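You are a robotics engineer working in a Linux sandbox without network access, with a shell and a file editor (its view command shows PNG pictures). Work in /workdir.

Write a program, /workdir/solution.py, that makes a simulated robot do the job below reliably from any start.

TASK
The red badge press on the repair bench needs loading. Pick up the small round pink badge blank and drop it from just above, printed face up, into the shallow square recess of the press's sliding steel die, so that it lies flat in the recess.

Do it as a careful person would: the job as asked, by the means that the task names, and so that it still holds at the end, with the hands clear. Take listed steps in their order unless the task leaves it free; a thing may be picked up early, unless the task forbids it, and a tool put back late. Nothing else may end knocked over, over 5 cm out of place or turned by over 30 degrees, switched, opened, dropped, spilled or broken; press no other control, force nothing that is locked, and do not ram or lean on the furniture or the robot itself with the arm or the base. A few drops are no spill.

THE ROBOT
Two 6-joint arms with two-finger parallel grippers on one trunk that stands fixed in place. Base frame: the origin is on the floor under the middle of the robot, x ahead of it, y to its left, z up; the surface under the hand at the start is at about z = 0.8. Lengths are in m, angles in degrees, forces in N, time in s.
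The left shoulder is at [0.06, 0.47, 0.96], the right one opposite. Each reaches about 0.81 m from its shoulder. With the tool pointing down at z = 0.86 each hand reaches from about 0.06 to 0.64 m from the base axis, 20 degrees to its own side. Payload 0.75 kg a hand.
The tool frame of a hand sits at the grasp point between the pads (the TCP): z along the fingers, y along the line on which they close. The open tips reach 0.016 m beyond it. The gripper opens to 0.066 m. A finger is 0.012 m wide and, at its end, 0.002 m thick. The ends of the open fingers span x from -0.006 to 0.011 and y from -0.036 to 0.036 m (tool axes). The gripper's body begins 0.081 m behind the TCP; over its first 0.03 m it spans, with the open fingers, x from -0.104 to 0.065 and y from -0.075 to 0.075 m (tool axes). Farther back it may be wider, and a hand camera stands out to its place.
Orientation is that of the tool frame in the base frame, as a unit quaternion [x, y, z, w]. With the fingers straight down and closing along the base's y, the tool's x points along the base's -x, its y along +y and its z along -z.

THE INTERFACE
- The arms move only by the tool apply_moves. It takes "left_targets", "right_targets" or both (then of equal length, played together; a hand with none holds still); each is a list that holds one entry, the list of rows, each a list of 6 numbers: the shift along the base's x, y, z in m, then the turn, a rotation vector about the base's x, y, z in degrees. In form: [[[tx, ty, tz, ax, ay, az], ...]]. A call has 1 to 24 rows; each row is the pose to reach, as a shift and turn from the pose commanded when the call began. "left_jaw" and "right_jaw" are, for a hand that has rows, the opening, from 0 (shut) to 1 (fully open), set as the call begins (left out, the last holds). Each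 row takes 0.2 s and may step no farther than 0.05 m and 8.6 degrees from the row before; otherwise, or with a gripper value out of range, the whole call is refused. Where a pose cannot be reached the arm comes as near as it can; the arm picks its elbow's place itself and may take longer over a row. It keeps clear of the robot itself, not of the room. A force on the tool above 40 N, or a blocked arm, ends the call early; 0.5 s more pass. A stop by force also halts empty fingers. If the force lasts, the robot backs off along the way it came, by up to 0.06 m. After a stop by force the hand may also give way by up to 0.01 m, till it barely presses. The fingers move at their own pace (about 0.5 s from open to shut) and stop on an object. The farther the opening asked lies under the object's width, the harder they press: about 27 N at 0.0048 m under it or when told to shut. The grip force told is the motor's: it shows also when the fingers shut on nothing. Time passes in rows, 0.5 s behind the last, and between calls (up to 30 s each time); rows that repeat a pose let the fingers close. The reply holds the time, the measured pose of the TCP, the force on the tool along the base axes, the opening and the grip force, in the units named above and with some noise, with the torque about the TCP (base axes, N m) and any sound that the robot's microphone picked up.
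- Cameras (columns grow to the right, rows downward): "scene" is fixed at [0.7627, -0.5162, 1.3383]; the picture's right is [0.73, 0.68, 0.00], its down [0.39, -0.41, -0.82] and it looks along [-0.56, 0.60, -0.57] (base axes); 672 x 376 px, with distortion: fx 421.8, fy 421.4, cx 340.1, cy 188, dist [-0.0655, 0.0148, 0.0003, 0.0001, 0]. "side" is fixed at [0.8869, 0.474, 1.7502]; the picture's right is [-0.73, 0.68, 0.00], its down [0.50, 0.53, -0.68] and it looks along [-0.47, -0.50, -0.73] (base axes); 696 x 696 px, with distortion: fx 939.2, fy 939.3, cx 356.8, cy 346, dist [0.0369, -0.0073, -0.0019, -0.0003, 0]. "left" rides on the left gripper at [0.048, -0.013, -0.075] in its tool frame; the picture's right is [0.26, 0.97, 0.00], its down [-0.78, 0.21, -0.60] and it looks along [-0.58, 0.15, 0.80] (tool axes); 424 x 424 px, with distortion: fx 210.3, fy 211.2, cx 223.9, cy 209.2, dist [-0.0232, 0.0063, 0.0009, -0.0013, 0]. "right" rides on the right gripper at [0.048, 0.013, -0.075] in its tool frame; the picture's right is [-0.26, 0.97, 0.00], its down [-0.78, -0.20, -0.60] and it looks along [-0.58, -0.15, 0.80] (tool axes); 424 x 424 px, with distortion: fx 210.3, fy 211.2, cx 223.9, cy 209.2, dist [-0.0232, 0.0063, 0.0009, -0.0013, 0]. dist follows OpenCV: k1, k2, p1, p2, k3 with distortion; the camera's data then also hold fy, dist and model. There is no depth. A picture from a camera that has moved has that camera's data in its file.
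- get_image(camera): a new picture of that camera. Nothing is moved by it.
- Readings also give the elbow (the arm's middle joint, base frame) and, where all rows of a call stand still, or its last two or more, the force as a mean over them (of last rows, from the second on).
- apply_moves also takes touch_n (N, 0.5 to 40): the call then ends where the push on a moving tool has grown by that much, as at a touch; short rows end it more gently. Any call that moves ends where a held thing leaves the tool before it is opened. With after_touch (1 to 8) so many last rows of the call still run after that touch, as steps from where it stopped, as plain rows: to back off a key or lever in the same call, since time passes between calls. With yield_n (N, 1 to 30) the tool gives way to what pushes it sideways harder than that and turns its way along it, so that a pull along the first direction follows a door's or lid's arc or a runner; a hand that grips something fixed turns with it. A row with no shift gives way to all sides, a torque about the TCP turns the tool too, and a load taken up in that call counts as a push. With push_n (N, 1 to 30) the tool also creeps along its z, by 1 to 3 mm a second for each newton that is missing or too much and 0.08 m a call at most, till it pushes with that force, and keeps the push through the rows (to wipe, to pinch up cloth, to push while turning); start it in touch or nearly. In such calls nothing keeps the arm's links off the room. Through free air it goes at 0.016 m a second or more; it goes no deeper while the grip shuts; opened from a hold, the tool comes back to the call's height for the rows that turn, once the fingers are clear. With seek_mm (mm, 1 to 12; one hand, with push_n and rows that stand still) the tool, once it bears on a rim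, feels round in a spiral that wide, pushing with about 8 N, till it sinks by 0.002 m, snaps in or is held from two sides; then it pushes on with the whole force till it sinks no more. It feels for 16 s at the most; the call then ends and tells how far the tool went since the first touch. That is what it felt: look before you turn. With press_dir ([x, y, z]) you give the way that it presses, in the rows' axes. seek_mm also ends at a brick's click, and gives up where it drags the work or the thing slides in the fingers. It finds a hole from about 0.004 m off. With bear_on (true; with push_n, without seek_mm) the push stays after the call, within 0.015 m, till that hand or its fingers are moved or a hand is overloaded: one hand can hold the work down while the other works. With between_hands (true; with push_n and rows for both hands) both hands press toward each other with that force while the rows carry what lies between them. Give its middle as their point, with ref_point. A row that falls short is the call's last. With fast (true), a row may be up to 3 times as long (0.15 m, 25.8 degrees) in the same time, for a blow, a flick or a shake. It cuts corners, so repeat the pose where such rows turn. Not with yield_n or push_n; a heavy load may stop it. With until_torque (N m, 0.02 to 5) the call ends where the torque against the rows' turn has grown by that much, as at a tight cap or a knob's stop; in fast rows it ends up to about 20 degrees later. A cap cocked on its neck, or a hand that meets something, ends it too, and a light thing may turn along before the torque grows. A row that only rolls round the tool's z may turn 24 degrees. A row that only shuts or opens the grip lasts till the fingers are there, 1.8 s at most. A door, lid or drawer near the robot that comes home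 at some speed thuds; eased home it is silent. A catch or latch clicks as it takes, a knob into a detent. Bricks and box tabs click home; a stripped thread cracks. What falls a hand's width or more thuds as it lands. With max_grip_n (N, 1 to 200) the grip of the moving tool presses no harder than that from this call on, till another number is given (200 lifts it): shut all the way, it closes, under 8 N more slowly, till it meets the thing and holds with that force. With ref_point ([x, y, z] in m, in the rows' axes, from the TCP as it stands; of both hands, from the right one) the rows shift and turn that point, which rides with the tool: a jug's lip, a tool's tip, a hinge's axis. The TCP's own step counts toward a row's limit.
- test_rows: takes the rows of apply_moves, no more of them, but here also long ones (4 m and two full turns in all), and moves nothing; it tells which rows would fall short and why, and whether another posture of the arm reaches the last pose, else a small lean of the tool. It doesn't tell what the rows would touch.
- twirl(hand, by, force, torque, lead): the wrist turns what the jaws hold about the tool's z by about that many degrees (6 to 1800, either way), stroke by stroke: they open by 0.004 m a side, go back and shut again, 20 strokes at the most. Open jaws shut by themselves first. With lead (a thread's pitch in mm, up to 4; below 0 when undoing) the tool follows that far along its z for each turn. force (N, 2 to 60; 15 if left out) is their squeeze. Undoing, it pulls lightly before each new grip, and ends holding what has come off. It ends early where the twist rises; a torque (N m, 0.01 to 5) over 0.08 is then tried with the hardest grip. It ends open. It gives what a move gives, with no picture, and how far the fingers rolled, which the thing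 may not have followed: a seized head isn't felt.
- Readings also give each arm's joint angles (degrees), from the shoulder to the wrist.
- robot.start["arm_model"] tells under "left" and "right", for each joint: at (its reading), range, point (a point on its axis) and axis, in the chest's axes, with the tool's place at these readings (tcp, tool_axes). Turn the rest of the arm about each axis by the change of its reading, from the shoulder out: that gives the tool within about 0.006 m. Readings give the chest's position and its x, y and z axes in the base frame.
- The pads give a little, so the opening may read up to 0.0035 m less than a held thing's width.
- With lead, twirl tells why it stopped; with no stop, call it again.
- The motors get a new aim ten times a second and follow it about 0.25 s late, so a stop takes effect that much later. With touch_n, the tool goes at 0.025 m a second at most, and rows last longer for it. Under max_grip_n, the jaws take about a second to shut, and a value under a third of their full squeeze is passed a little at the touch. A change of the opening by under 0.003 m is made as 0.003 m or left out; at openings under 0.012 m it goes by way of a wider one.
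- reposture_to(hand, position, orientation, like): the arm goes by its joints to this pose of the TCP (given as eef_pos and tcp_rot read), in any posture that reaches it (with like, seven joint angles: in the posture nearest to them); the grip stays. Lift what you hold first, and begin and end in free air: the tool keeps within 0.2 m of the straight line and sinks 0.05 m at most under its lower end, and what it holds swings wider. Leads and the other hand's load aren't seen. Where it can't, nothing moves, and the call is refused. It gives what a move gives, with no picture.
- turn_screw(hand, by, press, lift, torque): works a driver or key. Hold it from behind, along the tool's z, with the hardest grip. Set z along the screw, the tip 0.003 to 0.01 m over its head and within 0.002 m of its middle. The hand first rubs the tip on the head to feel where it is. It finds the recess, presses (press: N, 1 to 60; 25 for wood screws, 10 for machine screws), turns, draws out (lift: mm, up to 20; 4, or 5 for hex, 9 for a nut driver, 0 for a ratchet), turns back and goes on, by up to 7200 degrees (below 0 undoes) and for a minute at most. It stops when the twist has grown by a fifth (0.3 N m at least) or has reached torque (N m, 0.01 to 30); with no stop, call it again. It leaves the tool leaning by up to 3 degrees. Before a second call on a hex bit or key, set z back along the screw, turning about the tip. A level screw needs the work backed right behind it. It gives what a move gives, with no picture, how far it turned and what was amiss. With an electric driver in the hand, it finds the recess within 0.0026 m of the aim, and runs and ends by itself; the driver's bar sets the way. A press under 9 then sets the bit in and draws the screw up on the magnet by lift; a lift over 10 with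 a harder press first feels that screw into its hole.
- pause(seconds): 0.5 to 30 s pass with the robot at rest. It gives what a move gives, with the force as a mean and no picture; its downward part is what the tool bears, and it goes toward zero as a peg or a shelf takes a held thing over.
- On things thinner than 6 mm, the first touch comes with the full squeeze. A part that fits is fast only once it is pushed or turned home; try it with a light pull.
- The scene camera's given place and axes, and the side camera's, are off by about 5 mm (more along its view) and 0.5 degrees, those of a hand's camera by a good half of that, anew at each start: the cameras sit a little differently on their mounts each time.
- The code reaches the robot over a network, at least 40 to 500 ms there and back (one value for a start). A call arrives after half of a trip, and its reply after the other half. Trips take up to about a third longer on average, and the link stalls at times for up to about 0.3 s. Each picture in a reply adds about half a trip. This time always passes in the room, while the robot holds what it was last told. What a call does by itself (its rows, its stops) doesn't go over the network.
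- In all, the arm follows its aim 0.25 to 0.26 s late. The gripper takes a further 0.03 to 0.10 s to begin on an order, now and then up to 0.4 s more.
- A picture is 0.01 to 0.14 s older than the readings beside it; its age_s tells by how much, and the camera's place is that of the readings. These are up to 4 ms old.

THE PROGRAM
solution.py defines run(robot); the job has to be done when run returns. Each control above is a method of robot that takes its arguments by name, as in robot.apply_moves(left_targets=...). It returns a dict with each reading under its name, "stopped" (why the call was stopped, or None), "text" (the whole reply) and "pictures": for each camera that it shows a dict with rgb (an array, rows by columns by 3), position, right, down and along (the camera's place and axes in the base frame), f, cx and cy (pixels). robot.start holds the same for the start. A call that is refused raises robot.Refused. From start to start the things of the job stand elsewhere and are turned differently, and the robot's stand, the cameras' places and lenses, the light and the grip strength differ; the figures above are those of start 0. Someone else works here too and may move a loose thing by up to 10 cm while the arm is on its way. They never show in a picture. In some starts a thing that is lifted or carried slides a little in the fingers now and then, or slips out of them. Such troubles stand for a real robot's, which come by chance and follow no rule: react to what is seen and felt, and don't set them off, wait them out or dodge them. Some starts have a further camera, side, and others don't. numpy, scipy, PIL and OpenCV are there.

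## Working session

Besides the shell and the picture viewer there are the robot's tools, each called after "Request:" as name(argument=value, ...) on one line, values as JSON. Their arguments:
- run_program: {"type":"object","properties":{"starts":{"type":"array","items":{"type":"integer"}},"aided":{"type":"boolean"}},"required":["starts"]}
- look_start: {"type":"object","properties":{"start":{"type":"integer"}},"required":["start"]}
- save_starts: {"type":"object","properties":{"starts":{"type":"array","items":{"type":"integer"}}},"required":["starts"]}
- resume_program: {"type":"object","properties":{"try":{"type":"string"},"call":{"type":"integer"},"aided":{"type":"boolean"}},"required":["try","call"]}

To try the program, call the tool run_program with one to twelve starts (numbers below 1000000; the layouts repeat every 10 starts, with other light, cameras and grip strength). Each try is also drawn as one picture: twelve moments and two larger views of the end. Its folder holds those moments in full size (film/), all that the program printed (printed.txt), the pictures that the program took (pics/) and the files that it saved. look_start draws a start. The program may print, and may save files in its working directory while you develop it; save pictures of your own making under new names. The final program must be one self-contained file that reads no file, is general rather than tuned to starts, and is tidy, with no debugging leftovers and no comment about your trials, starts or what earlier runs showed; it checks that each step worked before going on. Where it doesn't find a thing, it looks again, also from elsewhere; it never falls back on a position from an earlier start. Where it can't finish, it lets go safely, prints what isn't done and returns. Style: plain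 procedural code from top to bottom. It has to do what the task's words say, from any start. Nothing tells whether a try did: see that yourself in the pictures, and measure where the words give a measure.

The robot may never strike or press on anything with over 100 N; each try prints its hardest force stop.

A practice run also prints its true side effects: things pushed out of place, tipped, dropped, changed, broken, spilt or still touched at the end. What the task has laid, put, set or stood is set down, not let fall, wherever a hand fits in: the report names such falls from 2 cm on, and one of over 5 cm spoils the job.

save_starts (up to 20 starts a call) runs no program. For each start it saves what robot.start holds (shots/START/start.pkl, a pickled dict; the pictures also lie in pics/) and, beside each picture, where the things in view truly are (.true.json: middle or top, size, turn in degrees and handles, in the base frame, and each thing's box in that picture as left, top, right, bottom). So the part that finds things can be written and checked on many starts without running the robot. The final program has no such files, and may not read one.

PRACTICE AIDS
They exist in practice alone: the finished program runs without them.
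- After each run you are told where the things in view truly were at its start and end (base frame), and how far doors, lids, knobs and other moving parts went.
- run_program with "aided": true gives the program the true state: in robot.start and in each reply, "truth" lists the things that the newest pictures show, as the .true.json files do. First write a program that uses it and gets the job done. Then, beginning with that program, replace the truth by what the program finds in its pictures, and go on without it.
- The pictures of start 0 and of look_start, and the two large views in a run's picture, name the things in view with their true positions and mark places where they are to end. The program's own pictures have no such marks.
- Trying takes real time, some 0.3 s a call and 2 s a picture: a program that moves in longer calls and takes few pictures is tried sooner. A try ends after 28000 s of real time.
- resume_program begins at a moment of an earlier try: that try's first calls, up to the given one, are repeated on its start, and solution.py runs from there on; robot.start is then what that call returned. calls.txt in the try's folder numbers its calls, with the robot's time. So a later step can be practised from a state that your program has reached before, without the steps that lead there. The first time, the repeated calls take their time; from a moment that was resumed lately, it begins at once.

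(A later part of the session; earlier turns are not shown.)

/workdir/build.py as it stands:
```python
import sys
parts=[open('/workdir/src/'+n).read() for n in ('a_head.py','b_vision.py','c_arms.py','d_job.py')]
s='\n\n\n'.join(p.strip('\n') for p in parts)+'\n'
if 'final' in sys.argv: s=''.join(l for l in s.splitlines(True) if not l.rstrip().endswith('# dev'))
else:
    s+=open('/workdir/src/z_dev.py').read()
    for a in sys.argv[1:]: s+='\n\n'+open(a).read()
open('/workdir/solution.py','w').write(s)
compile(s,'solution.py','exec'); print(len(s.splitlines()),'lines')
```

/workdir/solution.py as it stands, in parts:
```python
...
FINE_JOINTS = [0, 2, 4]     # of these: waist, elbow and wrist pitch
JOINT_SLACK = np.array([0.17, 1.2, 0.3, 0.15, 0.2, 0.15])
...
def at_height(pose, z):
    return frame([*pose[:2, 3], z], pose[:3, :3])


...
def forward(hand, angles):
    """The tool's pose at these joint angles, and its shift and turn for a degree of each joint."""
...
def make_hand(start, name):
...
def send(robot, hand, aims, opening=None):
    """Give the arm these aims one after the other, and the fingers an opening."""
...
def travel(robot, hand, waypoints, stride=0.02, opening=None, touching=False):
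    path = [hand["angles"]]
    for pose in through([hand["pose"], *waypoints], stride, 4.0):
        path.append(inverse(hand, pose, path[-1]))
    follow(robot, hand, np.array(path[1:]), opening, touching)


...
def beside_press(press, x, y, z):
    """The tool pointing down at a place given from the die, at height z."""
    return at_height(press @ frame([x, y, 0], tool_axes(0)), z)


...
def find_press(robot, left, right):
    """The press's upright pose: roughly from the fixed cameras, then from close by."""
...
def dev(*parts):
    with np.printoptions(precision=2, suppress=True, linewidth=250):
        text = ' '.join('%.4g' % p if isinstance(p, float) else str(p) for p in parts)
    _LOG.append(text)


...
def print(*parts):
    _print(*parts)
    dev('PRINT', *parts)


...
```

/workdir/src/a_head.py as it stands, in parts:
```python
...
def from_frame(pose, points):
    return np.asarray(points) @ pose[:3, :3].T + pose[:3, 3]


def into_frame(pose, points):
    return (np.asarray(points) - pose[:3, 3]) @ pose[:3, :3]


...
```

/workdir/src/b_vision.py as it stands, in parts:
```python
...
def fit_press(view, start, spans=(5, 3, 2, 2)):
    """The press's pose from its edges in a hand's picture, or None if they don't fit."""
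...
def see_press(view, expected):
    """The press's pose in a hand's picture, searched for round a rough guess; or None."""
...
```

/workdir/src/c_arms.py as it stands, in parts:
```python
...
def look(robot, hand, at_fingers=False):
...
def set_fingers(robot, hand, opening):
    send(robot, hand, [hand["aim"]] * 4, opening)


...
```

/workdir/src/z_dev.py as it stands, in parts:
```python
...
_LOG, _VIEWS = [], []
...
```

View /workdir/runs/010_start0/film.png

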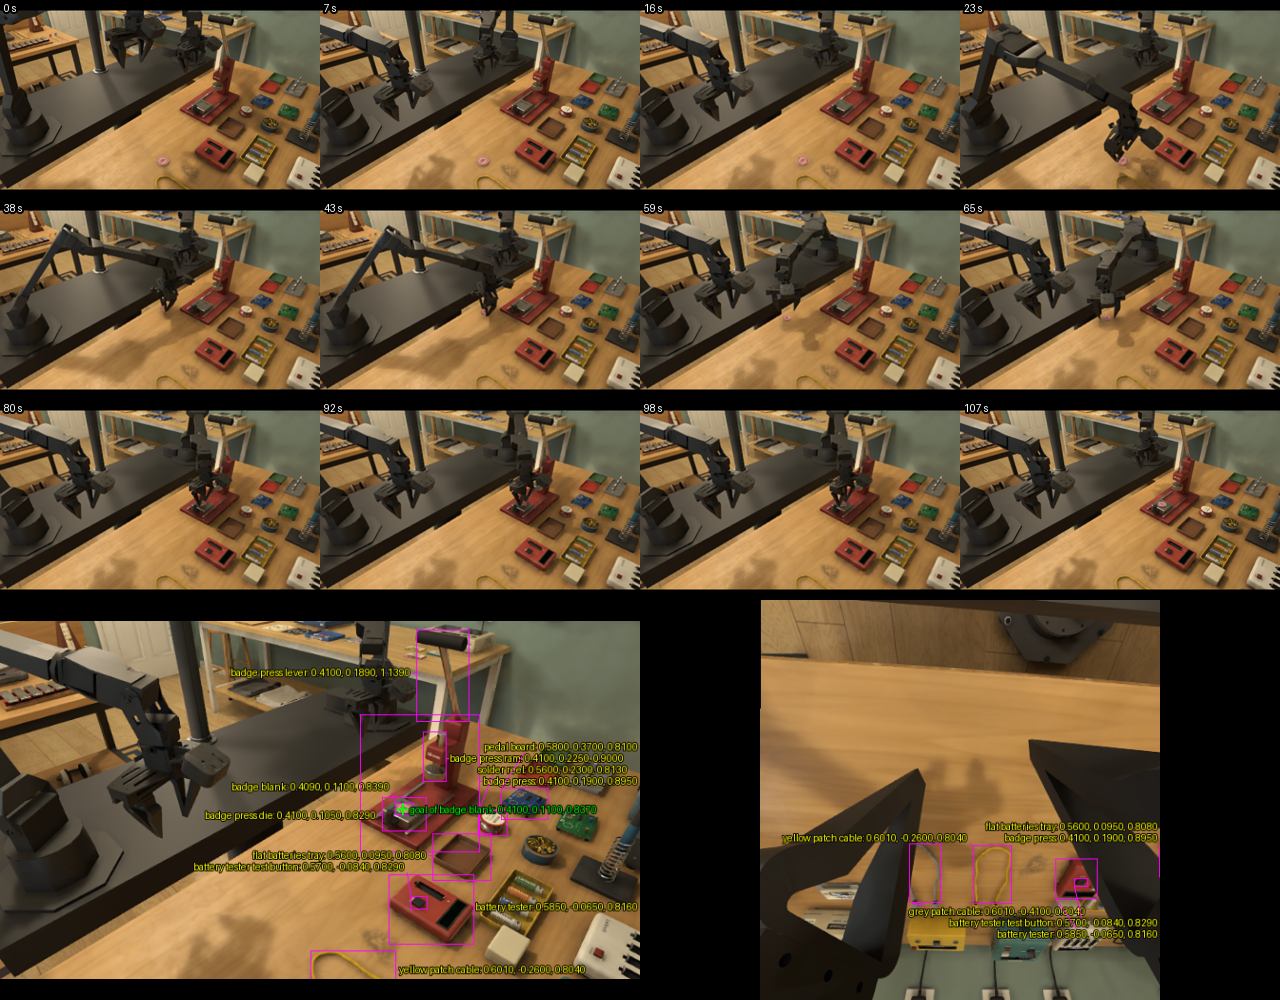

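```bash
cd /workdir
cat > exp/e5.py <<'EOF'
def fine(robot, hand, shift, mode):
    change = np.zeros(6)
    change[FINE_JOINTS] = np.linalg.solve(forward(hand, hand["angles"])[1][:3, FINE_JOINTS], shift)
    goal = hand["angles"] + change
    drive = np.clip(change / 0.04, -1, 1)
    aim = goal + hand["sag"] + hand["slack"] * drive
    rel = goal + hand["sag"]
    d = np.array([0, 0.3, 0, 0, 0, 0])
    s = hand['s'] = -hand.get('s', 1)
    aims = {'A': [aim, aim, aim, rel], 'B': [aim + s * d, aim - s * d, aim + s * d, rel - s * d], 'C': [aim + s * d, aim - s * d, aim + s * d],
            'D': [aim + s * d, aim - s * d, aim + s * d, aim - s * d, aim + s * d, rel - s * d]}[mode]
    if mode in 'BD': hand['s'] = -s
    send(robot, hand, [forward(hand, a)[0] for a in aims])
    miss = goal - hand["angles"]
    dev(mode, 'dq', change, 'miss', miss, 'sag', hand['sag'], 'slk', hand['slack'])
    hand["sag"] = hand["sag"] + 0.5 * miss
    hand["slack"] = np.clip(hand["slack"] + 0.25 * miss * drive, 0.5 * JOINT_SLACK, 1.8 * JOINT_SLACK)


def _run(robot):
    left, right = make_hand(robot.start, "left"), make_hand(robot.start, "right")
    press = find_press(robot, left, right)
    base = beside_press(press, 0, 0, 0.875)
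    for dz in (0, 0.01, 0):
        travel(robot, left, [at_height(base, 0.875 + dz)], stride=0.006, opening=0.04)
    rng = np.random.default_rng(1)
    for mode in 'BCDA':
        for k in range(5):
            P = base[:3, 3] + rng.uniform(-1, 1, 3) * 0.002; tr = []
            for it in range(7):
                e = P - left['pose'][:3, 3]; tr.append(e * 1000)
                if it < 6: fine(robot, left, e, mode)
            print(mode, ' '.join('%4.1f/%4.1f' % (abs(t[:2]).max(), t[2]) for t in tr))
EOF
python build.py exp/e5.py
```

```text
907 lines
```

Request:
run_program(starts=[3], aided=true)

```text
start 3: the program ran to its end; ended at 222 s after 129 calls; force stops 0; side effects: none; picture: runs/011_start3/film.png
truly, at the start (base frame, m): badge blank middle [0.419, -0.006, 0.802], turned 175.0 degrees; badge press die cup top [0.41, 0.11, 0.837], turned 0.0 degrees; badge press ram middle [0.41, 0.225, 0.9], slid to 0.0 (shut 0.0, open 0.029); badge press lever middle [0.41, 0.189, 1.139], turned to -0.0 degrees (shut 0.0, open 55.0); badge press middle [0.41, 0.19, 0.895], turned 0.0 degrees; badge press die middle [0.41, 0.105, 0.829], slid to 0.0 (shut 0.0, open 0.115); battery tester bay spring middle [0.545, -0.046, 0.827], slid to -0.0 (shut 0.0, open 0.003); battery tester test button middle [0.57, -0.084, 0.829], slid to -0.0 (shut 0.0, open 0.002); battery tester middle [0.585, -0.065, 0.816], turned -90.0 degrees; solder reel middle [0.56, 0.23, 0.813], turned -90.0 degrees; flat batteries tray middle [0.56, 0.095, 0.808], turned -90.0 degrees; yellow patch cable middle [0.601, -0.26, 0.804]; battery middle [0.69, -0.001, 0.811], turned -90.0 degrees; pedal board middle [0.58, 0.37, 0.81], turned -95.0 degrees; felt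 bench block middle [0.715, -0.055, 0.812], turned -90.0 degrees; battery middle [0.69, 0.033, 0.811], turned -90.0 degrees
truly, at the end (base frame, m): badge blank middle [0.419, -0.006, 0.802], turned 175.0 degrees; badge press die cup top [0.41, 0.11, 0.837], turned 0.0 degrees; badge press die middle [0.41, 0.105, 0.829], slid to 0.0 (shut 0.0, open 0.115); badge press ram middle [0.41, 0.225, 0.9], slid to 0.0 (shut 0.0, open 0.029); badge press middle [0.41, 0.19, 0.895], turned 0.0 degrees; flat batteries tray middle [0.56, 0.095, 0.808], turned -90.0 degrees; solder reel middle [0.56, 0.23, 0.813], turned -90.0 degrees; battery tester bay spring middle [0.545, -0.046, 0.827], slid to -0.0 (shut 0.0, open 0.003); battery tester middle [0.585, -0.065, 0.816], turned -90.0 degrees; battery tester test button middle [0.57, -0.084, 0.829], slid to -0.0 (shut 0.0, open 0.002); badge press lever middle [0.41, 0.189, 1.139], turned to -0.0 degrees (shut 0.0, open 55.0); brass tip cleaner middle [0.67, 0.21, 0.815], turned -90.0 degrees; battery middle [0.69, 0.101, 0.811], turned -90.0 degrees; battery middle [0.69, 0.067, 0.811], turned -90.0 degrees; battery tray middle [0.69, 0.05, 0.807], turned -90.0 degrees; battery middle [0.69, 0.033, 0.811], turned -90.0 degrees
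truly, parts that move: badge press ram slides from 0 (shut) to 29 (open) mm: 0 at the start, 0 to 0 on the way, 0 at the end; badge press lever turns from 0 (shut) to 55 (open) degrees: -0 at the start, -0 to -0 on the way, -0 at the end; badge press die slides from 0 (shut) to 115 (open) mm: 0 at the start, 0 to 0 on the way, 0 at the end; battery tester bay spring slides from 0 (shut) to 3 (open) mm: -0 at the start, -0 to -0 on the way, -0 at the end; battery tester test button slides from 0 (shut) to 2 (open) mm: -0 at the start, -0 to -0 on the way, -0 at the end
B  2.9/-1.7  1.7/ 1.4  0.8/ 0.3  0.6/-0.5  0.8/-0.5  0.5/-0.5  1.2/-0.0
B  3.5/ 1.1  0.5/ 0.6  0.2/ 0.4  0.2/-0.2  0.4/ 0.4  0.4/ 0.2  0.7/-1.0
B  1.1/-0.5  0.4/-0.1  1.0/-0.3  0.5/ 1.2  0.2/-0.5  0.3/-0.3  0.4/-0.2
B  3.4/-0.2  1.2/ 0.9  0.3/-0.2  0.5/ 0.4  0.4/-0.4  0.2/-0.3  0.2/-0.2
B  1.3/-1.2  0.6/-1.3  0.7/ 1.7  0.7/-0.9  0.4/ 0.1  0.3/ 0.0  0.3/ 0.5
C  2.7/ 0.9  1.3/-1.1  1.2/-0.4  0.7/ 0.1  0.3/-0.3  0.6/ 0.2  0.7/-0.2
C  1.7/ 1.2  0.7/-0.3  0.6/-0.4  1.0/ 0.0  0.8/ 0.3  0.8/-0.8  0.9/ 0.2
C  1.7/ 1.1  0.4/-0.9  0.1/ 0.6  0.6/ 0.4  0.4/ 0.1  1.0/ 0.4  0.6/ 0.2
C  2.1/-1.5  1.4/ 0.6  1.1/ 0.5  1.1/-0.1  0.9/-0.2  0.9/-0.0  0.5/ 0.4
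C  3.0/ 2.1  0.5/-0.9  0.3/ 1.7  0.0/-1.9  0.8/ 0.2  0.3/-0.0  0.3/ 0.6
D  0.8/-0.8  0.5/-0.3  0.9/-0.5  0.9/-0.0  0.6/ 0.3  0.1/-0.2  0.8/ 1.5
D  1.7/ 2.7  0.2/-0.8  0.5/-0.7  0.2/-0.0  0.1/-0.5  0.3/-0.1  0.7/-0.1
D  3.3/-2.0  1.2/ 0.4  0.6/-0.1  0.7/-0.1  0.4/ 0.8  0.3/-0.4  0.5/ 0.0
D  0.2/ 1.6  0.3/-0.5  0.2/-0.1  0.5/ 0.9  0.1/ 0.4  0.4/ 0.0  1.1/-0.9
D  3.2/-0.9  0.8/ 0.4  0.7/-0.4  0.5/-0.1  0.7/ 1.6  0.4/-0.2  0.8/-0.0
A  0.6/-0.4  0.6/-0.4  0.2/-0.8  0.2/-0.9  0.9/-0.7  0.7/ 0.2  1.1/-0.5
A  2.6/-0.8  0.9/ 1.8  0.9/ 1.6  0.5/-0.5  0.1/-1.2  1.3/ 0.0  0.7/-0.2
A  2.1/ 0.3  0.1/-0.7  0.5/-0.6  1.3/ 1.9  1.1/ 0.6  0.8/ 0.2  0.4/ 0.0
A  2.8/ 0.2  0.9/-1.1  1.2/-0.5  0.8/-0.2  0.2/-0.3  0.2/-0.2  0.2/ 0.3
A  3.0/-1.2  1.0/-0.6  0.7/ 0.4  0.2/ 0.5  0.9/ 0.2  0.3/ 0.1  0.3/-0.0
```

```bash
cd /workdir && grep -E "^[BD] dq" runs/011_start3/dev.txt | cut -c1-200 | head -62; grep -v "^   call" runs/010_start0/dev.txt | grep -v "^follow" | cut -c1-150
```

```text
B dq [-0.21  0.    0.35  0.    0.13  0.  ] miss [-0.19 -0.07 -0.15  0.    0.05  0.14] sag [ 0.18 -0.29 -0.9  -0.41  0.62  0.11] slk [0.1  1.13 0.15 0.27 0.1  0.07]
B dq [-0.19  0.   -0.28  0.    0.21  0.  ] miss [ 0.03 -0.02 -0.03  0.09 -0.11  0.19] sag [ 0.09 -0.33 -0.98 -0.41  0.65  0.18] slk [0.15 1.13 0.15 0.27 0.11 0.07]
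B dq [ 0.06  0.   -0.06  0.   -0.08  0.  ] miss [-0.05 -0.03  0.16  0.08 -0.02 -0.25] sag [ 0.11 -0.33 -0.99 -0.37  0.59  0.27] slk [0.14 1.13 0.16 0.27 0.1  0.07]
B dq [-0.01  0.    0.11  0.    0.05  0.  ] miss [-0.05  0.01  0.08  0.09  0.14 -0.07] sag [ 0.08 -0.35 -0.91 -0.33  0.58  0.15] slk [0.13 1.13 0.15 0.27 0.1  0.07]
B dq [-0.02  0.    0.11  0.    0.11  0.  ] miss [-0.01 -0.03  0.16 -0.08 -0.32  0.04] sag [ 0.06 -0.34 -0.87 -0.28  0.66  0.11] slk [0.13 1.13 0.17 0.27 0.14 0.07]
B dq [-0.04  0.    0.1   0.   -0.25  0.  ] miss [ 0.15  0.04 -0.07  0.09  0.12  0.16] sag [ 0.05 -0.36 -0.79 -0.33  0.5   0.13] slk [0.14 1.13 0.21 0.27 0.1  0.07]
B dq [ 0.24  0.   -0.22  0.   -0.5   0.  ] miss [ 0.    0.06 -0.22 -0.09  0.17  0.02] sag [ 0.12 -0.34 -0.82 -0.28  0.56  0.21] slk [0.1  1.13 0.19 0.27 0.1  0.07]
B dq [-0.03  0.   -0.12  0.    0.04  0.  ] miss [ 0.01 -0.03 -0.03 -0.09  0.06  0.07] sag [ 0.12 -0.31 -0.94 -0.33  0.64  0.22] slk [0.1  1.13 0.25 0.27 0.1  0.07]
B dq [-0.02  0.   -0.08  0.    0.12  0.  ] miss [-0.04  0.04 -0.03  0.17  0.04 -0.07] sag [ 0.13 -0.32 -0.95 -0.37  0.67  0.26] slk [0.1  1.13 0.25 0.27 0.11 0.07]
B dq [ 0.02  0.    0.04  0.   -0.06  0.  ] miss [ 0.01  0.07 -0.21  0.    0.12 -0.02] sag [ 0.11 -0.3  -0.97 -0.28  0.69  0.22] slk [0.1  1.13 0.26 0.27 0.12 0.07]
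B dq [ 0.01  0.   -0.08  0.   -0.04  0.  ] miss [-0.04 -0.04  0.04  0.   -0.12 -0.05] sag [ 0.11 -0.27 -1.07 -0.28  0.75  0.21] slk [0.11 1.13 0.21 0.27 0.1  0.07]
B dq [-0.04  0.   -0.04  0.   -0.02  0.  ] miss [ 0.04 -0.09  0.36 -0.09 -0.25  0.11] sag [ 0.09 -0.29 -1.05 -0.28  0.69  0.19] slk [0.1  1.13 0.2  0.27 0.13 0.07]
B dq [0.02 0.   0.1  0.   0.28 0.  ] miss [-0.03  0.1  -0.16  0.    0.11 -0.16] sag [ 0.11 -0.33 -0.87 -0.33  0.57  0.24] slk [0.09 1.13 0.15 0.27 0.16 0.07]
B dq [-0.02  0.    0.02  0.   -0.11  0.  ] miss [-0.01 -0.03  0.11  0.08  0.23  0.1 ] sag [ 0.1  -0.28 -0.95 -0.33  0.62  0.17] slk [0.09 1.13 0.15 0.27 0.19 0.07]
B dq [0.02 0.   0.06 0.   0.3  0.  ] miss [-0.02  0.04 -0.31  0.    0.3  -0.15] sag [ 0.1  -0.3  -0.9  -0.29  0.74  0.21] slk [0.09 1.13 0.16 0.27 0.13 0.07]
B dq [-0.02  0.   -0.24  0.    0.22  0.  ] miss [-0.06 -0.04  0.17  0.09 -0.24 -0.07] sag [ 0.09 -0.28 -1.05 -0.28  0.89  0.14] slk [0.09 1.13 0.15 0.27 0.2  0.07]
B dq [-0.02  0.    0.1   0.   -0.15  0.  ] miss [ 0.   -0.    0.06 -0.09 -0.03  0.05] sag [ 0.06 -0.3  -0.97 -0.24  0.77  0.11] slk [0.1  1.13 0.15 0.27 0.14 0.07]
B dq [-0.03  0.    0.06  0.   -0.03  0.  ] miss [-0.05 -0.01  0.05  0.09  0.07 -0.04] sag [ 0.06 -0.3  -0.94 -0.28  0.76  0.13] slk [0.1  1.13 0.17 0.27 0.15 0.07]
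B dq [0.14 0.   0.04 0.   1.   0.  ] miss [ 0.01  0.01 -0.19 -0.08 -0.15  0.02] sag [ 0.04 -0.3  -0.91 -0.24  0.79  0.11] slk [0.11 1.13 0.18 0.27 0.14 0.07]
B dq [-0.02  0.   -0.18  0.   -0.17  0.  ] miss [-0.01  0.01  0.04  0.08  0.02 -0.01] sag [ 0.04 -0.3  -1.01 -0.28  0.72  0.12] slk [0.11 1.13 0.15 0.27 0.1  0.07]
B dq [ 0.03  0.    0.05  0.   -0.    0.  ] miss [ 0.02  0.   -0.07  0.   -0.04 -0.01] sag [ 0.04 -0.29 -0.99 -0.24  0.72  0.11] slk [0.11 1.13 0.15 0.27 0.1  0.07]
B dq [ 0.02  0.   -0.07  0.   -0.04  0.  ] miss [ 0.02  0.03  0.05 -0.09  0.06  0.03] sag [ 0.05 -0.29 -1.02 -0.24  0.7   0.11] slk [0.11 1.13 0.15 0.27 0.1  0.07]
B dq [-0.01  0.    0.09  0.    0.    0.  ] miss [ 0.   -0.09  0.23  0.   -0.21  0.02] sag [ 0.06 -0.28 -1.   -0.28  0.73  0.12] slk [0.11 1.13 0.15 0.27 0.1  0.07]
B dq [ 0.    0.    0.07  0.   -0.01  0.  ] miss [-0.02  0.03 -0.01 -0.    0.04 -0.02] sag [ 0.06 -0.33 -0.89 -0.28  0.63  0.13] slk [0.11 1.13 0.21 0.27 0.1  0.07]
B dq [-0.13  0.    0.24  0.   -0.53  0.  ] miss [-0.01  0.08  0.12 -0.   -0.    0.12] sag [ 0.05 -0.31 -0.89 -0.28  0.65  0.12] slk [0.11 1.13 0.21 0.27 0.1  0.07]
B dq [-0.01  0.    0.26  0.   -0.18  0.  ] miss [-0.01 -0.12 -0.13  0.    0.01 -0.  ] sag [ 0.04 -0.27 -0.83 -0.28  0.65  0.18] slk [0.12 1.13 0.23 0.27 0.1  0.07]
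B dq [-0.01  0.   -0.35  0.    0.28  0.  ] miss [-0.02  0.09  0.01 -0.    0.15 -0.01] sag [ 0.04 -0.33 -0.9  -0.28  0.65  0.18] slk [0.12 1.13 0.2  0.27 0.1  0.07]
B dq [-0.02  0.    0.18  0.   -0.06  0.  ] miss [ 0.01 -0.05  0.07  0.   -0.23  0.04] sag [ 0.03 -0.28 -0.89 -0.28  0.72  0.17] slk [0.12 1.13 0.2  0.27 0.14 0.07]
B dq [ 0.01  0.   -0.02  0.   -0.11  0.  ] miss [ 0.06  0.02 -0.04 -0.09  0.13  0.07] sag [ 0.03 -0.31 -0.86 -0.28  0.61  0.19] slk [0.12 1.13 0.22 0.27 0.19 0.07]
B dq [ 0.02  0.   -0.    0.    0.08  0.  ] miss [-0.    0.04 -0.17  0.09  0.29 -0.05] sag [ 0.06 -0.3  -0.88 -0.33  0.67  0.22] slk [0.12 1.13 0.22 0.27 0.16 0.07]
D dq [-0.08  0.    0.16  0.   -0.37  0.  ] miss [ 0.03 -0.1   0.24 -0.   -0.18  0.22] sag [ 0.08 -0.2  -1.   -0.28  0.74  0.18] slk [0.09 1.13 0.16 0.27 0.1  0.07]
D dq [0.03 0.   0.06 0.   0.04 0.  ] miss [-0.06  0.04  0.03 -0.08 -0.21 -0.06] sag [ 0.09 -0.25 -0.88 -0.28  0.65  0.29] slk [0.09 1.13 0.22 0.27 0.15 0.07]
D dq [-0.09  0.    0.1   0.   -0.3   0.  ] miss [ 0.02 -0.02  0.03  0.08  0.2  -0.03] sag [ 0.07 -0.23 -0.86 -0.33  0.54  0.27] slk [0.09 1.13 0.23 0.27 0.1  0.07]
D dq [ 0.05  0.   -0.    0.    0.23  0.  ] miss [-0.01  0.   -0.07 -0.08  0.22 -0.04] sag [ 0.08 -0.24 -0.85 -0.28  0.64  0.25] slk [0.09 1.13 0.24 0.27 0.1  0.07]
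D dq [-0.05  0.   -0.06  0.    0.21  0.  ] miss [ 0.02  0.01  0.03  0.   -0.05  0.06] sag [ 0.07 -0.24 -0.88 -0.33  0.75  0.23] slk [0.09 1.13 0.24 0.27 0.15 0.07]
D dq [ 0.02  0.    0.04  0.   -0.07  0.  ] miss [-0.02  0.02 -0.34  0.09  0.21 -0.06] sag [ 0.08 -0.23 -0.87 -0.33  0.72  0.26] slk [0.09 1.13 0.23 0.27 0.14 0.07]
D dq [-0.23  0.   -0.54  0.    0.72  0.  ] miss [ 0.01 -0.01  0.18  0.   -0.32 -0.1 ] sag [ 0.07 -0.22 -1.04 -0.28  0.83  0.23] slk [0.09 1.13 0.15 0.27 0.1  0.07]
D dq [ 0.01  0.    0.17  0.   -0.31  0.  ] miss [ 0.02  0.06  0.03 -0.    0.09  0.01] sag [ 0.08 -0.23 -0.95 -0.28  0.67  0.18] slk [0.09 1.13 0.15 0.27 0.1  0.07]
D dq [ 0.02  0.    0.15  0.   -0.05  0.  ] miss [-0.    0.02 -0.03  0.    0.11 -0.02] sag [ 0.09 -0.2  -0.93 -0.28  0.71  0.18] slk [0.09 1.13 0.16 0.27 0.1  0.07]
D dq [-0.    0.    0.01  0.    0.05  0.  ] miss [ 0.01 -0.01  0.12  0.   -0.22  0.01] sag [ 0.09 -0.18 -0.95 -0.28  0.76  0.17] slk [0.09 1.13 0.15 0.27 0.1  0.07]
D dq [ 0.01  0.    0.11  0.   -0.2   0.  ] miss [-0.01  0.    0.02 -0.    0.05 -0.02] sag [ 0.09 -0.19 -0.89 -0.28  0.66  0.17] slk [0.09 1.13 0.15 0.27 0.1  0.07]
D dq [-0.01  0.    0.03  0.    0.04  0.  ] miss [-0.06 -0.03  0.08  0.09  0.1  -0.08] sag [ 0.09 -0.19 -0.88 -0.28  0.68  0.17] slk [0.09 1.13 0.16 0.27 0.1  0.07]
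D dq [0.24 0.   0.39 0.   0.14 0.  ] miss [-0.12 -0.09  0.07 -0.08 -0.17  0.13] sag [ 0.06 -0.2  -0.84 -0.24  0.73  0.13] slk [0.09 1.13 0.17 0.27 0.13 0.07]
D dq [-0.15  0.   -0.09  0.    0.02  0.  ] miss [ 0.06  0.01 -0.01  0.09  0.01  0.18] sag [ 0.   -0.25 -0.81 -0.28  0.65  0.19] slk [0.09 1.13 0.19 0.27 0.1  0.07]
D dq [ 0.09  0.    0.01  0.   -0.02  0.  ] miss [-0.1  -0.03  0.07 -0.   -0.05 -0.19] sag [ 0.03 -0.24 -0.81 -0.24  0.65  0.28] slk [0.09 1.13 0.19 0.27 0.1  0.07]
D dq [-0.1   0.    0.01  0.    0.03  0.  ] miss [ 0.04  0.04 -0.24  0.    0.41  0.14] sag [-0.02 -0.26 -0.78 -0.24  0.63  0.19] slk [0.09 1.13 0.2  0.27 0.11 0.07]
D dq [ 0.04  0.   -0.17  0.    0.32  0.  ] miss [ 0.04 -0.11  0.28  0.   -0.34 -0.  ] sag [ 0.   -0.24 -0.9  -0.24  0.83  0.26] slk [0.09 1.13 0.18 0.27 0.18 0.07]
D dq [ 0.04  0.    0.07  0.   -0.09  0.  ] miss [ 0.03  0.07 -0.13  0.    0.05 -0.01] sag [ 0.02 -0.29 -0.76 -0.24  0.66  0.26] slk [0.09 1.13 0.15 0.27 0.1  0.07]
D dq [-0.01  0.   -0.32  0.    0.44  0.  ] miss [ 0.01  0.04  0.02 -0.    0.05  0.03] sag [ 0.04 -0.26 -0.83 -0.24  0.69  0.25] slk [0.1  1.13 0.15 0.27 0.1  0.07]
D dq [ 0.01  0.    0.1   0.   -0.05  0.  ] miss [ 0.01  0.    0.02  0.    0.03 -0.  ] sag [ 0.04 -0.24 -0.82 -0.24  0.71  0.26] slk [0.1  1.13 0.15 0.27 0.11 0.07]
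D dq [0.01 0.   0.02 0.   0.03 0.  ] miss [-0.01 -0.01 -0.16  0.    0.06 -0.02] sag [ 0.05 -0.24 -0.81 -0.24  0.73  0.26] slk [0.1  1.13 0.15 0.27 0.1  0.07]
D dq [-0.01  0.   -0.18  0.    0.09  0.  ] miss [ 0.    0.05 -0.17 -0.    0.19  0.01] sag [ 0.05 -0.24 -0.89 -0.24  0.76  0.25] slk [0.1  1.13 0.15 0.27 0.12 0.07]
D dq [ 0.    0.   -0.08  0.    0.08  0.  ] miss [-0.04 -0.03  0.05  0.08  0.06 -0.07] sag [ 0.05 -0.22 -0.97 -0.24  0.85  0.26] slk [0.1  1.13 0.19 0.27 0.16 0.07]
D dq [-0.01  0.   -0.    0.    0.12  0.  ] miss [-0.02  0.09  0.02 -0.08 -0.4   0.02] sag [ 0.02 -0.23 -0.95 -0.2   0.88  0.22] slk [0.1  1.13 0.18 0.27 0.18 0.07]
D dq [-0.1   0.    0.18  0.   -1.33  0.  ] miss [-0.04 -0.1   0.1  -0.09  0.07  0.09] sag [ 0.02 -0.19 -0.94 -0.24  0.68  0.23] slk [0.1  1.13 0.18 0.27 0.1  0.07]
D dq [-0.07  0.   -0.07  0.    0.28  0.  ] miss [ 0.03  0.09 -0.07  0.17  0.03  0.04] sag [-0.   -0.24 -0.89 -0.28  0.72  0.28] slk [0.11 1.13 0.2  0.27 0.1  0.07]
D dq [ 0.09  0.    0.09  0.   -0.17  0.  ] miss [ 0.1  -0.01  0.04 -0.09 -0.03  0.04] sag [ 0.01 -0.19 -0.92 -0.2   0.73  0.3 ] slk [0.1  1.13 0.22 0.27 0.11 0.07]
D dq [ 0.07  0.    0.03  0.   -0.02  0.  ] miss [-0.02 -0.05 -0.23  0.    0.13 -0.09] sag [ 0.06 -0.2  -0.9  -0.24  0.71  0.32] slk [0.13 1.13 0.23 0.27 0.12 0.07]
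D dq [-0.02  0.   -0.31  0.    0.23  0.  ] miss [ 0.04 -0.09  0.21 -0.09 -0.12  0.09] sag [ 0.05 -0.22 -1.01 -0.24  0.77  0.27] slk [0.12 1.13 0.19 0.27 0.1  0.07]
D dq [0.   0.   0.05 0.   0.08 0.  ] miss [-0.06  0.1  -0.17  0.09 -0.05 -0.1 ] sag [ 0.07 -0.27 -0.91 -0.28  0.72  0.32] slk [0.12 1.13 0.15 0.27 0.1  0.07]
rough press [416. 108. 840.] 0 0.8929
go_to rooms [27.79 28.36 28.36]
VIEW 0 left call 6 [[0.47, -0.202, 0.802]]
press [408.69 107.04 838.88] [-1.83  0.44 -1.36]
go_to rooms [ 0.   39.23 39.16]
spots [(np.float64(0.11), array([ 472., -202.,  804.])), (np.float64(0.12), array([ 472., -196.,  804.])), (np.float64(1.24), array([344., 184., 804.]
grip [np.float64(30.175), np.float64(0.18), 'right', np.float64(12.996), 0]
go_to rooms [208.58  80.02  80.02]
VIEW 1 right call 11 [[0.47, -0.202, 0.802]]
  blank [ 470.6  -200.12  803.35] [-1.44 -0.1 ] miss [-0.6   1.24 -9.93] [ 0.17 -1.9  -0.02]
VIEW 2 right call 13 [[0.47, -0.202, 0.802]]
  blank [ 470.45 -200.2   803.68] [-1.12  0.01] miss [ -3.42   1.02 -12.95] [-0.33 -0.93  0.11]
VIEW 3 right call 15 [[0.47, -0.202, 0.802]]
  blank [ 470.75 -200.05  803.19] [-1.71  0.05] miss [-1.34  0.38 -1.26] [ 0.09 -0.66  0.1 ]
VIEW 4 right call 17 [[0.47, -0.202, 0.802]]
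  blank [ 470.07 -200.33  803.99] [-1.49 -0.11] miss [0.35 0.71 1.6 ] [-0.32  0.31  0.11]
VIEW 5 right call 19 [[0.47, -0.202, 0.802]]
  down [-0.14 -0.19  0.33]
  shut 0.0367
VIEW 6 right call 22 [[0.468, -0.202, 0.822]]
  held [ 3.88 -0.34 12.36] [-0.23  0.21] w 0.0367
VIEW 7 right call 25 [[0.296, -0.004, 0.822]]
  held [ 3.89 -0.33 12.31] [-0.24  0.2 ] w 0.0367
VIEW 8 right call 29 [[0.297, -0.003, 0.802]]
grip [np.float64(0.079), np.float64(0.022), 'left', np.float64(-33.18), 0]
go_to rooms [104.75  86.4   89.81]
go_to rooms [25.59 70.33 72.58]
VIEW 9 left call 32 [[0.269, -0.084, 0.802]]
PRINT the blank lies elsewhere now
grip [np.float64(6.245), np.float64(0.1), 'left', np.float64(-39.798), 6]
go_to rooms [78.42 74.91 76.8 ]
VIEW 10 left call 34 [[0.269, -0.084, 0.802]]
  blank [266.98 -85.22 802.57] [1.08 1.23] miss [-1.81 -0.56 -2.26] [-0.32  0.11 -0.08]
VIEW 11 left call 36 [[0.269, -0.084, 0.802]]
  blank [267.26 -85.46 802.78] [1.33 1.06] miss [-2.57 -0.33 -4.49] [-0.39  0.45  0.02]
VIEW 12 left call 38 [[0.269, -0.084, 0.802]]
  blank [267.76 -84.74 803.2 ] [0.97 1.17] miss [0.48 0.54 2.45] [-0.19 -0.26 -0.08]
VIEW 13 left call 40 [[0.269, -0.084, 0.802]]
  down [-0.65 -0.73  0.43]
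  shut 0.0367
VIEW 14 left call 43 [[0.268, -0.082, 0.816]]
  held [ 4.06  0.3  12.81] [-6.22 -0.04] w 0.0367
VIEW 15 left call 46 [[0.346, 0.106, 0.857]]
  held [ 4.06  0.3  12.8 ] [-6.24 -0.05] w 0.0367
  over die [-63.14  -4.16  13.98] tilt 1.589 die [407.76 107.67 838.87] [-1.32  0.62 -1.09]
VIEW 16 left call 48 [[0.408, 0.108, 0.846]]
  held [ 4.06  0.3  12.82] [-6.22 -0.03] w 0.0367
  over die [-1.83 -1.25  3.63] tilt 0.5606 die [408.58 109.25 839.77] [-1.67  0.45 -1.23]
VIEW 17 left call 50 [[0.41, 0.109, 0.846]]
  held [ 4.06  0.3  12.82] [-6.21 -0.01] w 0.0367
  over die [ 0.68 -0.47  3.57] tilt 0.1821 die [408.64 109.21 839.85] [-1.52  0.39 -1.24]
VIEW 18 left call 52 [[0.409, 0.109, 0.843]]
  held [ 4.06  0.3  12.83] [-6.21 -0.03] w 0.0367
  over die [-0.66 -0.37  1.22] tilt 0.1276 die [408.6  109.52 839.99] [-1.54  0.42 -1.27]
VIEW 19 left call 54 [[0.41, 0.111, 0.844]]
  held [ 4.07  0.3  12.81] [-6.23 -0.02] w 0.0367
  over die [0.57 1.   2.17] tilt 0.2035 die [408.49 109.37 839.91] [-1.53  0.47 -1.23]
VIEW 20 left call 56 [[0.409, 0.109, 0.846]]
  held [ 4.07  0.3  12.81] [-6.22 -0.03] w 0.0367
  over die [-0.14 -0.57  3.74] tilt 0.2998 die [408.52 109.29 839.89] [-1.59  0.46 -1.32]
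VIEW 21 left call 58 [[0.411, 0.11, 0.846]]
  held [ 4.06  0.3  12.83] [-6.21 -0.02] w 0.0367
  over die [1.32 0.22 3.86] tilt 0.1462 die [408.44 109.31 839.99] [-1.5   0.62 -1.2 ]
VIEW 22 left call 60 [[0.41, 0.108, 0.846]]
  held [ 4.06  0.3  12.83] [-6.2  -0.03] w 0.0367
  over die [ 0.29 -1.34  3.74] tilt 0.1749 die [408.63 109.52 839.95] [-1.55  0.54 -1.27]
VIEW 23 left call 62 [[0.409, 0.11, 0.843]]
  held [ 4.06  0.3  12.83] [-6.21 -0.01] w 0.0367
  over die [-0.57  0.27  1.06] tilt 0.1168 die [408.66 109.42 839.67] [-1.43  0.52 -1.26]
VIEW 24 left call 64 [[0.409, 0.111, 0.844]]
  held [ 4.06  0.3  12.81] [-6.22 -0.01] w 0.0367
  over die [-0.56  1.05  1.94] tilt 0.3737 die [408.5  109.43 839.94] [-1.57  0.51 -1.18]
VIEW 25 left call 66 [[0.41, 0.109, 0.845]]
  held [ 4.06  0.3  12.83] [-6.2  -0.01] w 0.0367
  over die [ 0.34 -1.14  3.17] tilt 0.2958 die [408.82 109.35 839.72] [-1.42  0.51 -1.23]
VIEW 26 left call 68 [[0.409, 0.11, 0.845]]
  held [ 4.07  0.3  12.81] [-6.22 -0.01] w 0.0367
  over die [-0.48  0.61  2.53] tilt 0.2763 die [408.66 109.33 840.03] [-1.59  0.43 -1.23]
VIEW 27 left call 70 [[0.409, 0.11, 0.845]]
  held [ 4.06  0.3  12.83] [-6.21 -0.02] w 0.0367
  over die [-0.24  0.33  2.57] tilt 0.1922 die [408.66 109.28 840.07] [-1.62  0.41 -1.27]
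VIEW 28 left call 72 [[0.409, 0.11, 0.839]]
VIEW 29 left call 74 [[0.409, 0.11, 0.839]]
  lies [-0.16  0.38  0.46] [ 0.06 -0.14]
go_to rooms [ 0.   13.82 10.09]
```

```bash
cd /workdir && cat > exp/e6.py <<'EOF'
def fine(robot, hand, shift, mode):
    J = forward(hand, hand["angles"])[1][:3]
    change = np.zeros(6)
    if abs(shift[2]) > 0.001: change[FINE_JOINTS] = np.linalg.solve(J[:, FINE_JOINTS], shift)
    else: change[[0, 4]] = np.linalg.solve(J[:2][:, [0, 4]], shift[:2])
    change *= abs(change) * np.linalg.norm(J, axis=0) > 0.0002
    gain, slack, dith = {'E': (0.7, 1, 0), 'F': (0.7, 1, 0.3), 'G': (0.8, 0, 0.3), 'H': (0.7, 1.6, 0.3)}[mode]
    hand['c'] = c = hand['c'] + gain * change
    aim = c + slack * np.array([0.1, 0, 0.17, 0, 0.11, 0]) * np.sign(change)
    d = np.array([0, dith, 0, 0, 0, 0])
    send(robot, hand, [forward(hand, a)[0] for a in [aim + d, aim - d, aim + d, c]])


def where(robot, hand, die):
    die = fit_press(look(robot, hand), die, (8, 5, 3, 2, 2))
    return die, into_frame(die, from_frame(hand['pose'], [0.004, 0, 0.016]))


def _run(robot):
    left, right = make_hand(robot.start, "left"), make_hand(robot.start, "right")
    press = find_press(robot, left, right)
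    base = beside_press(press, 0, 0, 0.867)
    for dz in (0.003, 0.012, 0):
        travel(robot, left, [at_height(base, 0.867 + dz)], stride=0.006, opening=0.04)
    left['c'] = left['angles'] + left['sag']
    rng = np.random.default_rng(1)
    die = see_press(look(robot, left), press)
    die, p = where(robot, left, die); p0 = p
    for k in range(5):
        for mode in 'EFGH':
            P = p0 + rng.uniform(-1, 1, 3) * [0.002, 0.002, 0.0015]; tr = []
            for it in range(10):
                e = P - p; tr.append(e * 1000)
                if abs(e[:2]).max() < 0.00035 and abs(e[2]) < 0.0013: break
                fine(robot, left, die[:3, :3] @ e, mode)
                die, p = where(robot, left, die)
            set_fingers(robot, left, 0.04)
            before = p; die, p = where(robot, left, die)
            dev('RES', mode, it, 'drift', (p - before) * 1e3, ' '.join('%4.1f/%4.1f/%4.1f' % tuple(t) for t in tr))
    _VIEWS.clear()
EOF
python build.py exp/e6.py
```

```text
914 lines
```

Request:
run_program(starts=[3,14], aided=true)

```text
start 3: the program ran to its end; ended at 295 s after 269 calls; force stops 0; side effects: none; picture: runs/012_start3/film.png
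truly, at the start (base frame, m): badge blank middle [0.419, -0.006, 0.802], turned 175.0 degrees; badge press die cup top [0.41, 0.11, 0.837], turned 0.0 degrees; badge press ram middle [0.41, 0.225, 0.9], slid to 0.0 (shut 0.0, open 0.029); badge press lever middle [0.41, 0.189, 1.139], turned to -0.0 degrees (shut 0.0, open 55.0); badge press middle [0.41, 0.19, 0.895], turned 0.0 degrees; badge press die middle [0.41, 0.105, 0.829], slid to 0.0 (shut 0.0, open 0.115); battery tester bay spring middle [0.545, -0.046, 0.827], slid to -0.0 (shut 0.0, open 0.003); battery tester test button middle [0.57, -0.084, 0.829], slid to -0.0 (shut 0.0, open 0.002); battery tester middle [0.585, -0.065, 0.816], turned -90.0 degrees; solder reel middle [0.56, 0.23, 0.813], turned -90.0 degrees; flat batteries tray middle [0.56, 0.095, 0.808], turned -90.0 degrees; yellow patch cable middle [0.601, -0.26, 0.804]; battery middle [0.69, -0.001, 0.811], turned -90.0 degrees; pedal board middle [0.58, 0.37, 0.81], turned -95.0 degrees; felt bench block middle [0.715, -0.055, 0.812], turned -90.0 degrees; battery middle [0.69, 0.033, 0.811], turned -90.0 degrees
truly, at the end (base frame, m): badge blank middle [0.419, -0.006, 0.802], turned 175.0 degrees; badge press die cup top [0.41, 0.11, 0.837], turned 0.0 degrees; badge press die middle [0.41, 0.105, 0.829], slid to 0.0 (shut 0.0, open 0.115); badge press middle [0.41, 0.19, 0.895], turned 0.0 degrees; badge press ram middle [0.41, 0.225, 0.9], slid to 0.0 (shut 0.0, open 0.029); flat batteries tray middle [0.56, 0.095, 0.808], turned -90.0 degrees; solder reel middle [0.56, 0.23, 0.813], turned -90.0 degrees; battery tester bay spring middle [0.545, -0.046, 0.827], slid to -0.0 (shut 0.0, open 0.003); battery tester middle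 [0.585, -0.065, 0.816], turned -90.0 degrees; battery tester test button middle [0.57, -0.084, 0.829], slid to -0.0 (shut 0.0, open 0.002); badge press lever middle [0.41, 0.189, 1.139], turned to -0.0 degrees (shut 0.0, open 55.0); brass tip cleaner middle [0.67, 0.21, 0.815], turned -90.0 degrees; battery middle [0.69, 0.101, 0.811], turned -90.0 degrees; battery middle [0.69, 0.067, 0.811], turned -90.0 degrees; battery tray middle [0.69, 0.05, 0.807], turned -90.0 degrees; battery middle [0.69, 0.033, 0.811], turned -90.0 degrees
truly, parts that move: badge press ram slides from 0 (shut) to 29 (open) mm: 0 at the start, 0 to 0 on the way, 0 at the end; badge press lever turns from 0 (shut) to 55 (open) degrees: -0 at the start, -0 to -0 on the way, -0 at the end; badge press die slides from 0 (shut) to 115 (open) mm: 0 at the start, 0 to 0 on the way, 0 at the end; battery tester bay spring slides from 0 (shut) to 3 (open) mm: -0 at the start, -0 to -0 on the way, -0 at the end; battery tester test button slides from 0 (shut) to 2 (open) mm: -0 at the start, -0 to -0 on the way, -0 at the end

start 14: the program ran to its end; ended at 208 s after 197 calls; force stops 0; side effects: none; picture: runs/012_start14/film.png
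truly, at the start (base frame, m): badge blank middle [0.51, -0.015, 0.802], turned -116.0 degrees; badge press die cup top [0.46, 0.11, 0.837], turned 0.0 degrees; badge press ram middle [0.46, 0.225, 0.9], slid to 0.0 (shut 0.0, open 0.029); badge press lever middle [0.46, 0.189, 1.139], turned to -0.0 degrees (shut 0.0, open 55.0); badge press middle [0.46, 0.19, 0.895], turned 0.0 degrees; badge press die middle [0.46, 0.105, 0.829], slid to 0.0 (shut 0.0, open 0.115); solder reel middle [0.61, 0.23, 0.813], turned -90.0 degrees; battery tester bay spring middle [0.595, -0.046, 0.827], slid to -0.0 (shut 0.0, open 0.003); battery tester test button middle [0.62, -0.084, 0.829], slid to -0.0 (shut 0.0, open 0.002); flat batteries tray middle [0.61, 0.095, 0.808], turned -90.0 degrees; battery tester middle [0.635, -0.065, 0.816], turned -90.0 degrees; pedal board middle [0.63, 0.37, 0.81], turned -95.0 degrees; yellow patch cable middle [0.651, -0.26, 0.804]; brass tip cleaner middle [0.72, 0.21, 0.815], turned -90.0 degrees
truly, at the end (base frame, m): badge blank middle [0.51, -0.015, 0.802], turned -116.0 degrees; badge press die cup top [0.46, 0.11, 0.837], turned 0.0 degrees; badge press die middle [0.46, 0.105, 0.829], slid to 0.0 (shut 0.0, open 0.115); badge press middle [0.46, 0.19, 0.895], turned 0.0 degrees; badge press ram middle [0.46, 0.225, 0.9], slid to 0.0 (shut 0.0, open 0.029); flat batteries tray middle [0.61, 0.095, 0.808], turned -90.0 degrees; solder reel middle [0.61, 0.23, 0.813], turned -90.0 degrees; battery tester bay spring middle [0.595, -0.046, 0.827], slid to -0.0 (shut 0.0, open 0.003); battery tester middle [0.635, -0.065, 0.816], turned -90.0 degrees; battery tester test button middle [0.62, -0.084, 0.829], slid to -0.0 (shut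 0.0, open 0.002); brass tip cleaner middle [0.72, 0.21, 0.815], turned -90.0 degrees; badge press lever middle [0.46, 0.189, 1.139], turned to -0.0 degrees (shut 0.0, open 55.0); battery middle [0.74, 0.101, 0.811], turned -90.0 degrees; battery middle [0.74, 0.067, 0.811], turned -90.0 degrees; battery tray middle [0.74, 0.05, 0.807], turned -90.0 degrees; battery middle [0.74, 0.033, 0.811], turned -90.0 degrees
truly, parts that move: badge press ram slides from 0 (shut) to 29 (open) mm: 0 at the start, 0 to 0 on the way, 0 at the end; badge press lever turns from 0 (shut) to 55 (open) degrees: -0 at the start, -0 to -0 on the way, -0 at the end; badge press die slides from 0 (shut) to 115 (open) mm: 0 at the start, 0 to 0 on the way, 0 at the end; battery tester bay spring slides from 0 (shut) to 3 (open) mm: -0 at the start, -0 to -0 on the way, -0 at the end; battery tester test button slides from 0 (shut) to 2 (open) mm: -0 at the start, -0 to -0 on the way, -0 at the end
```

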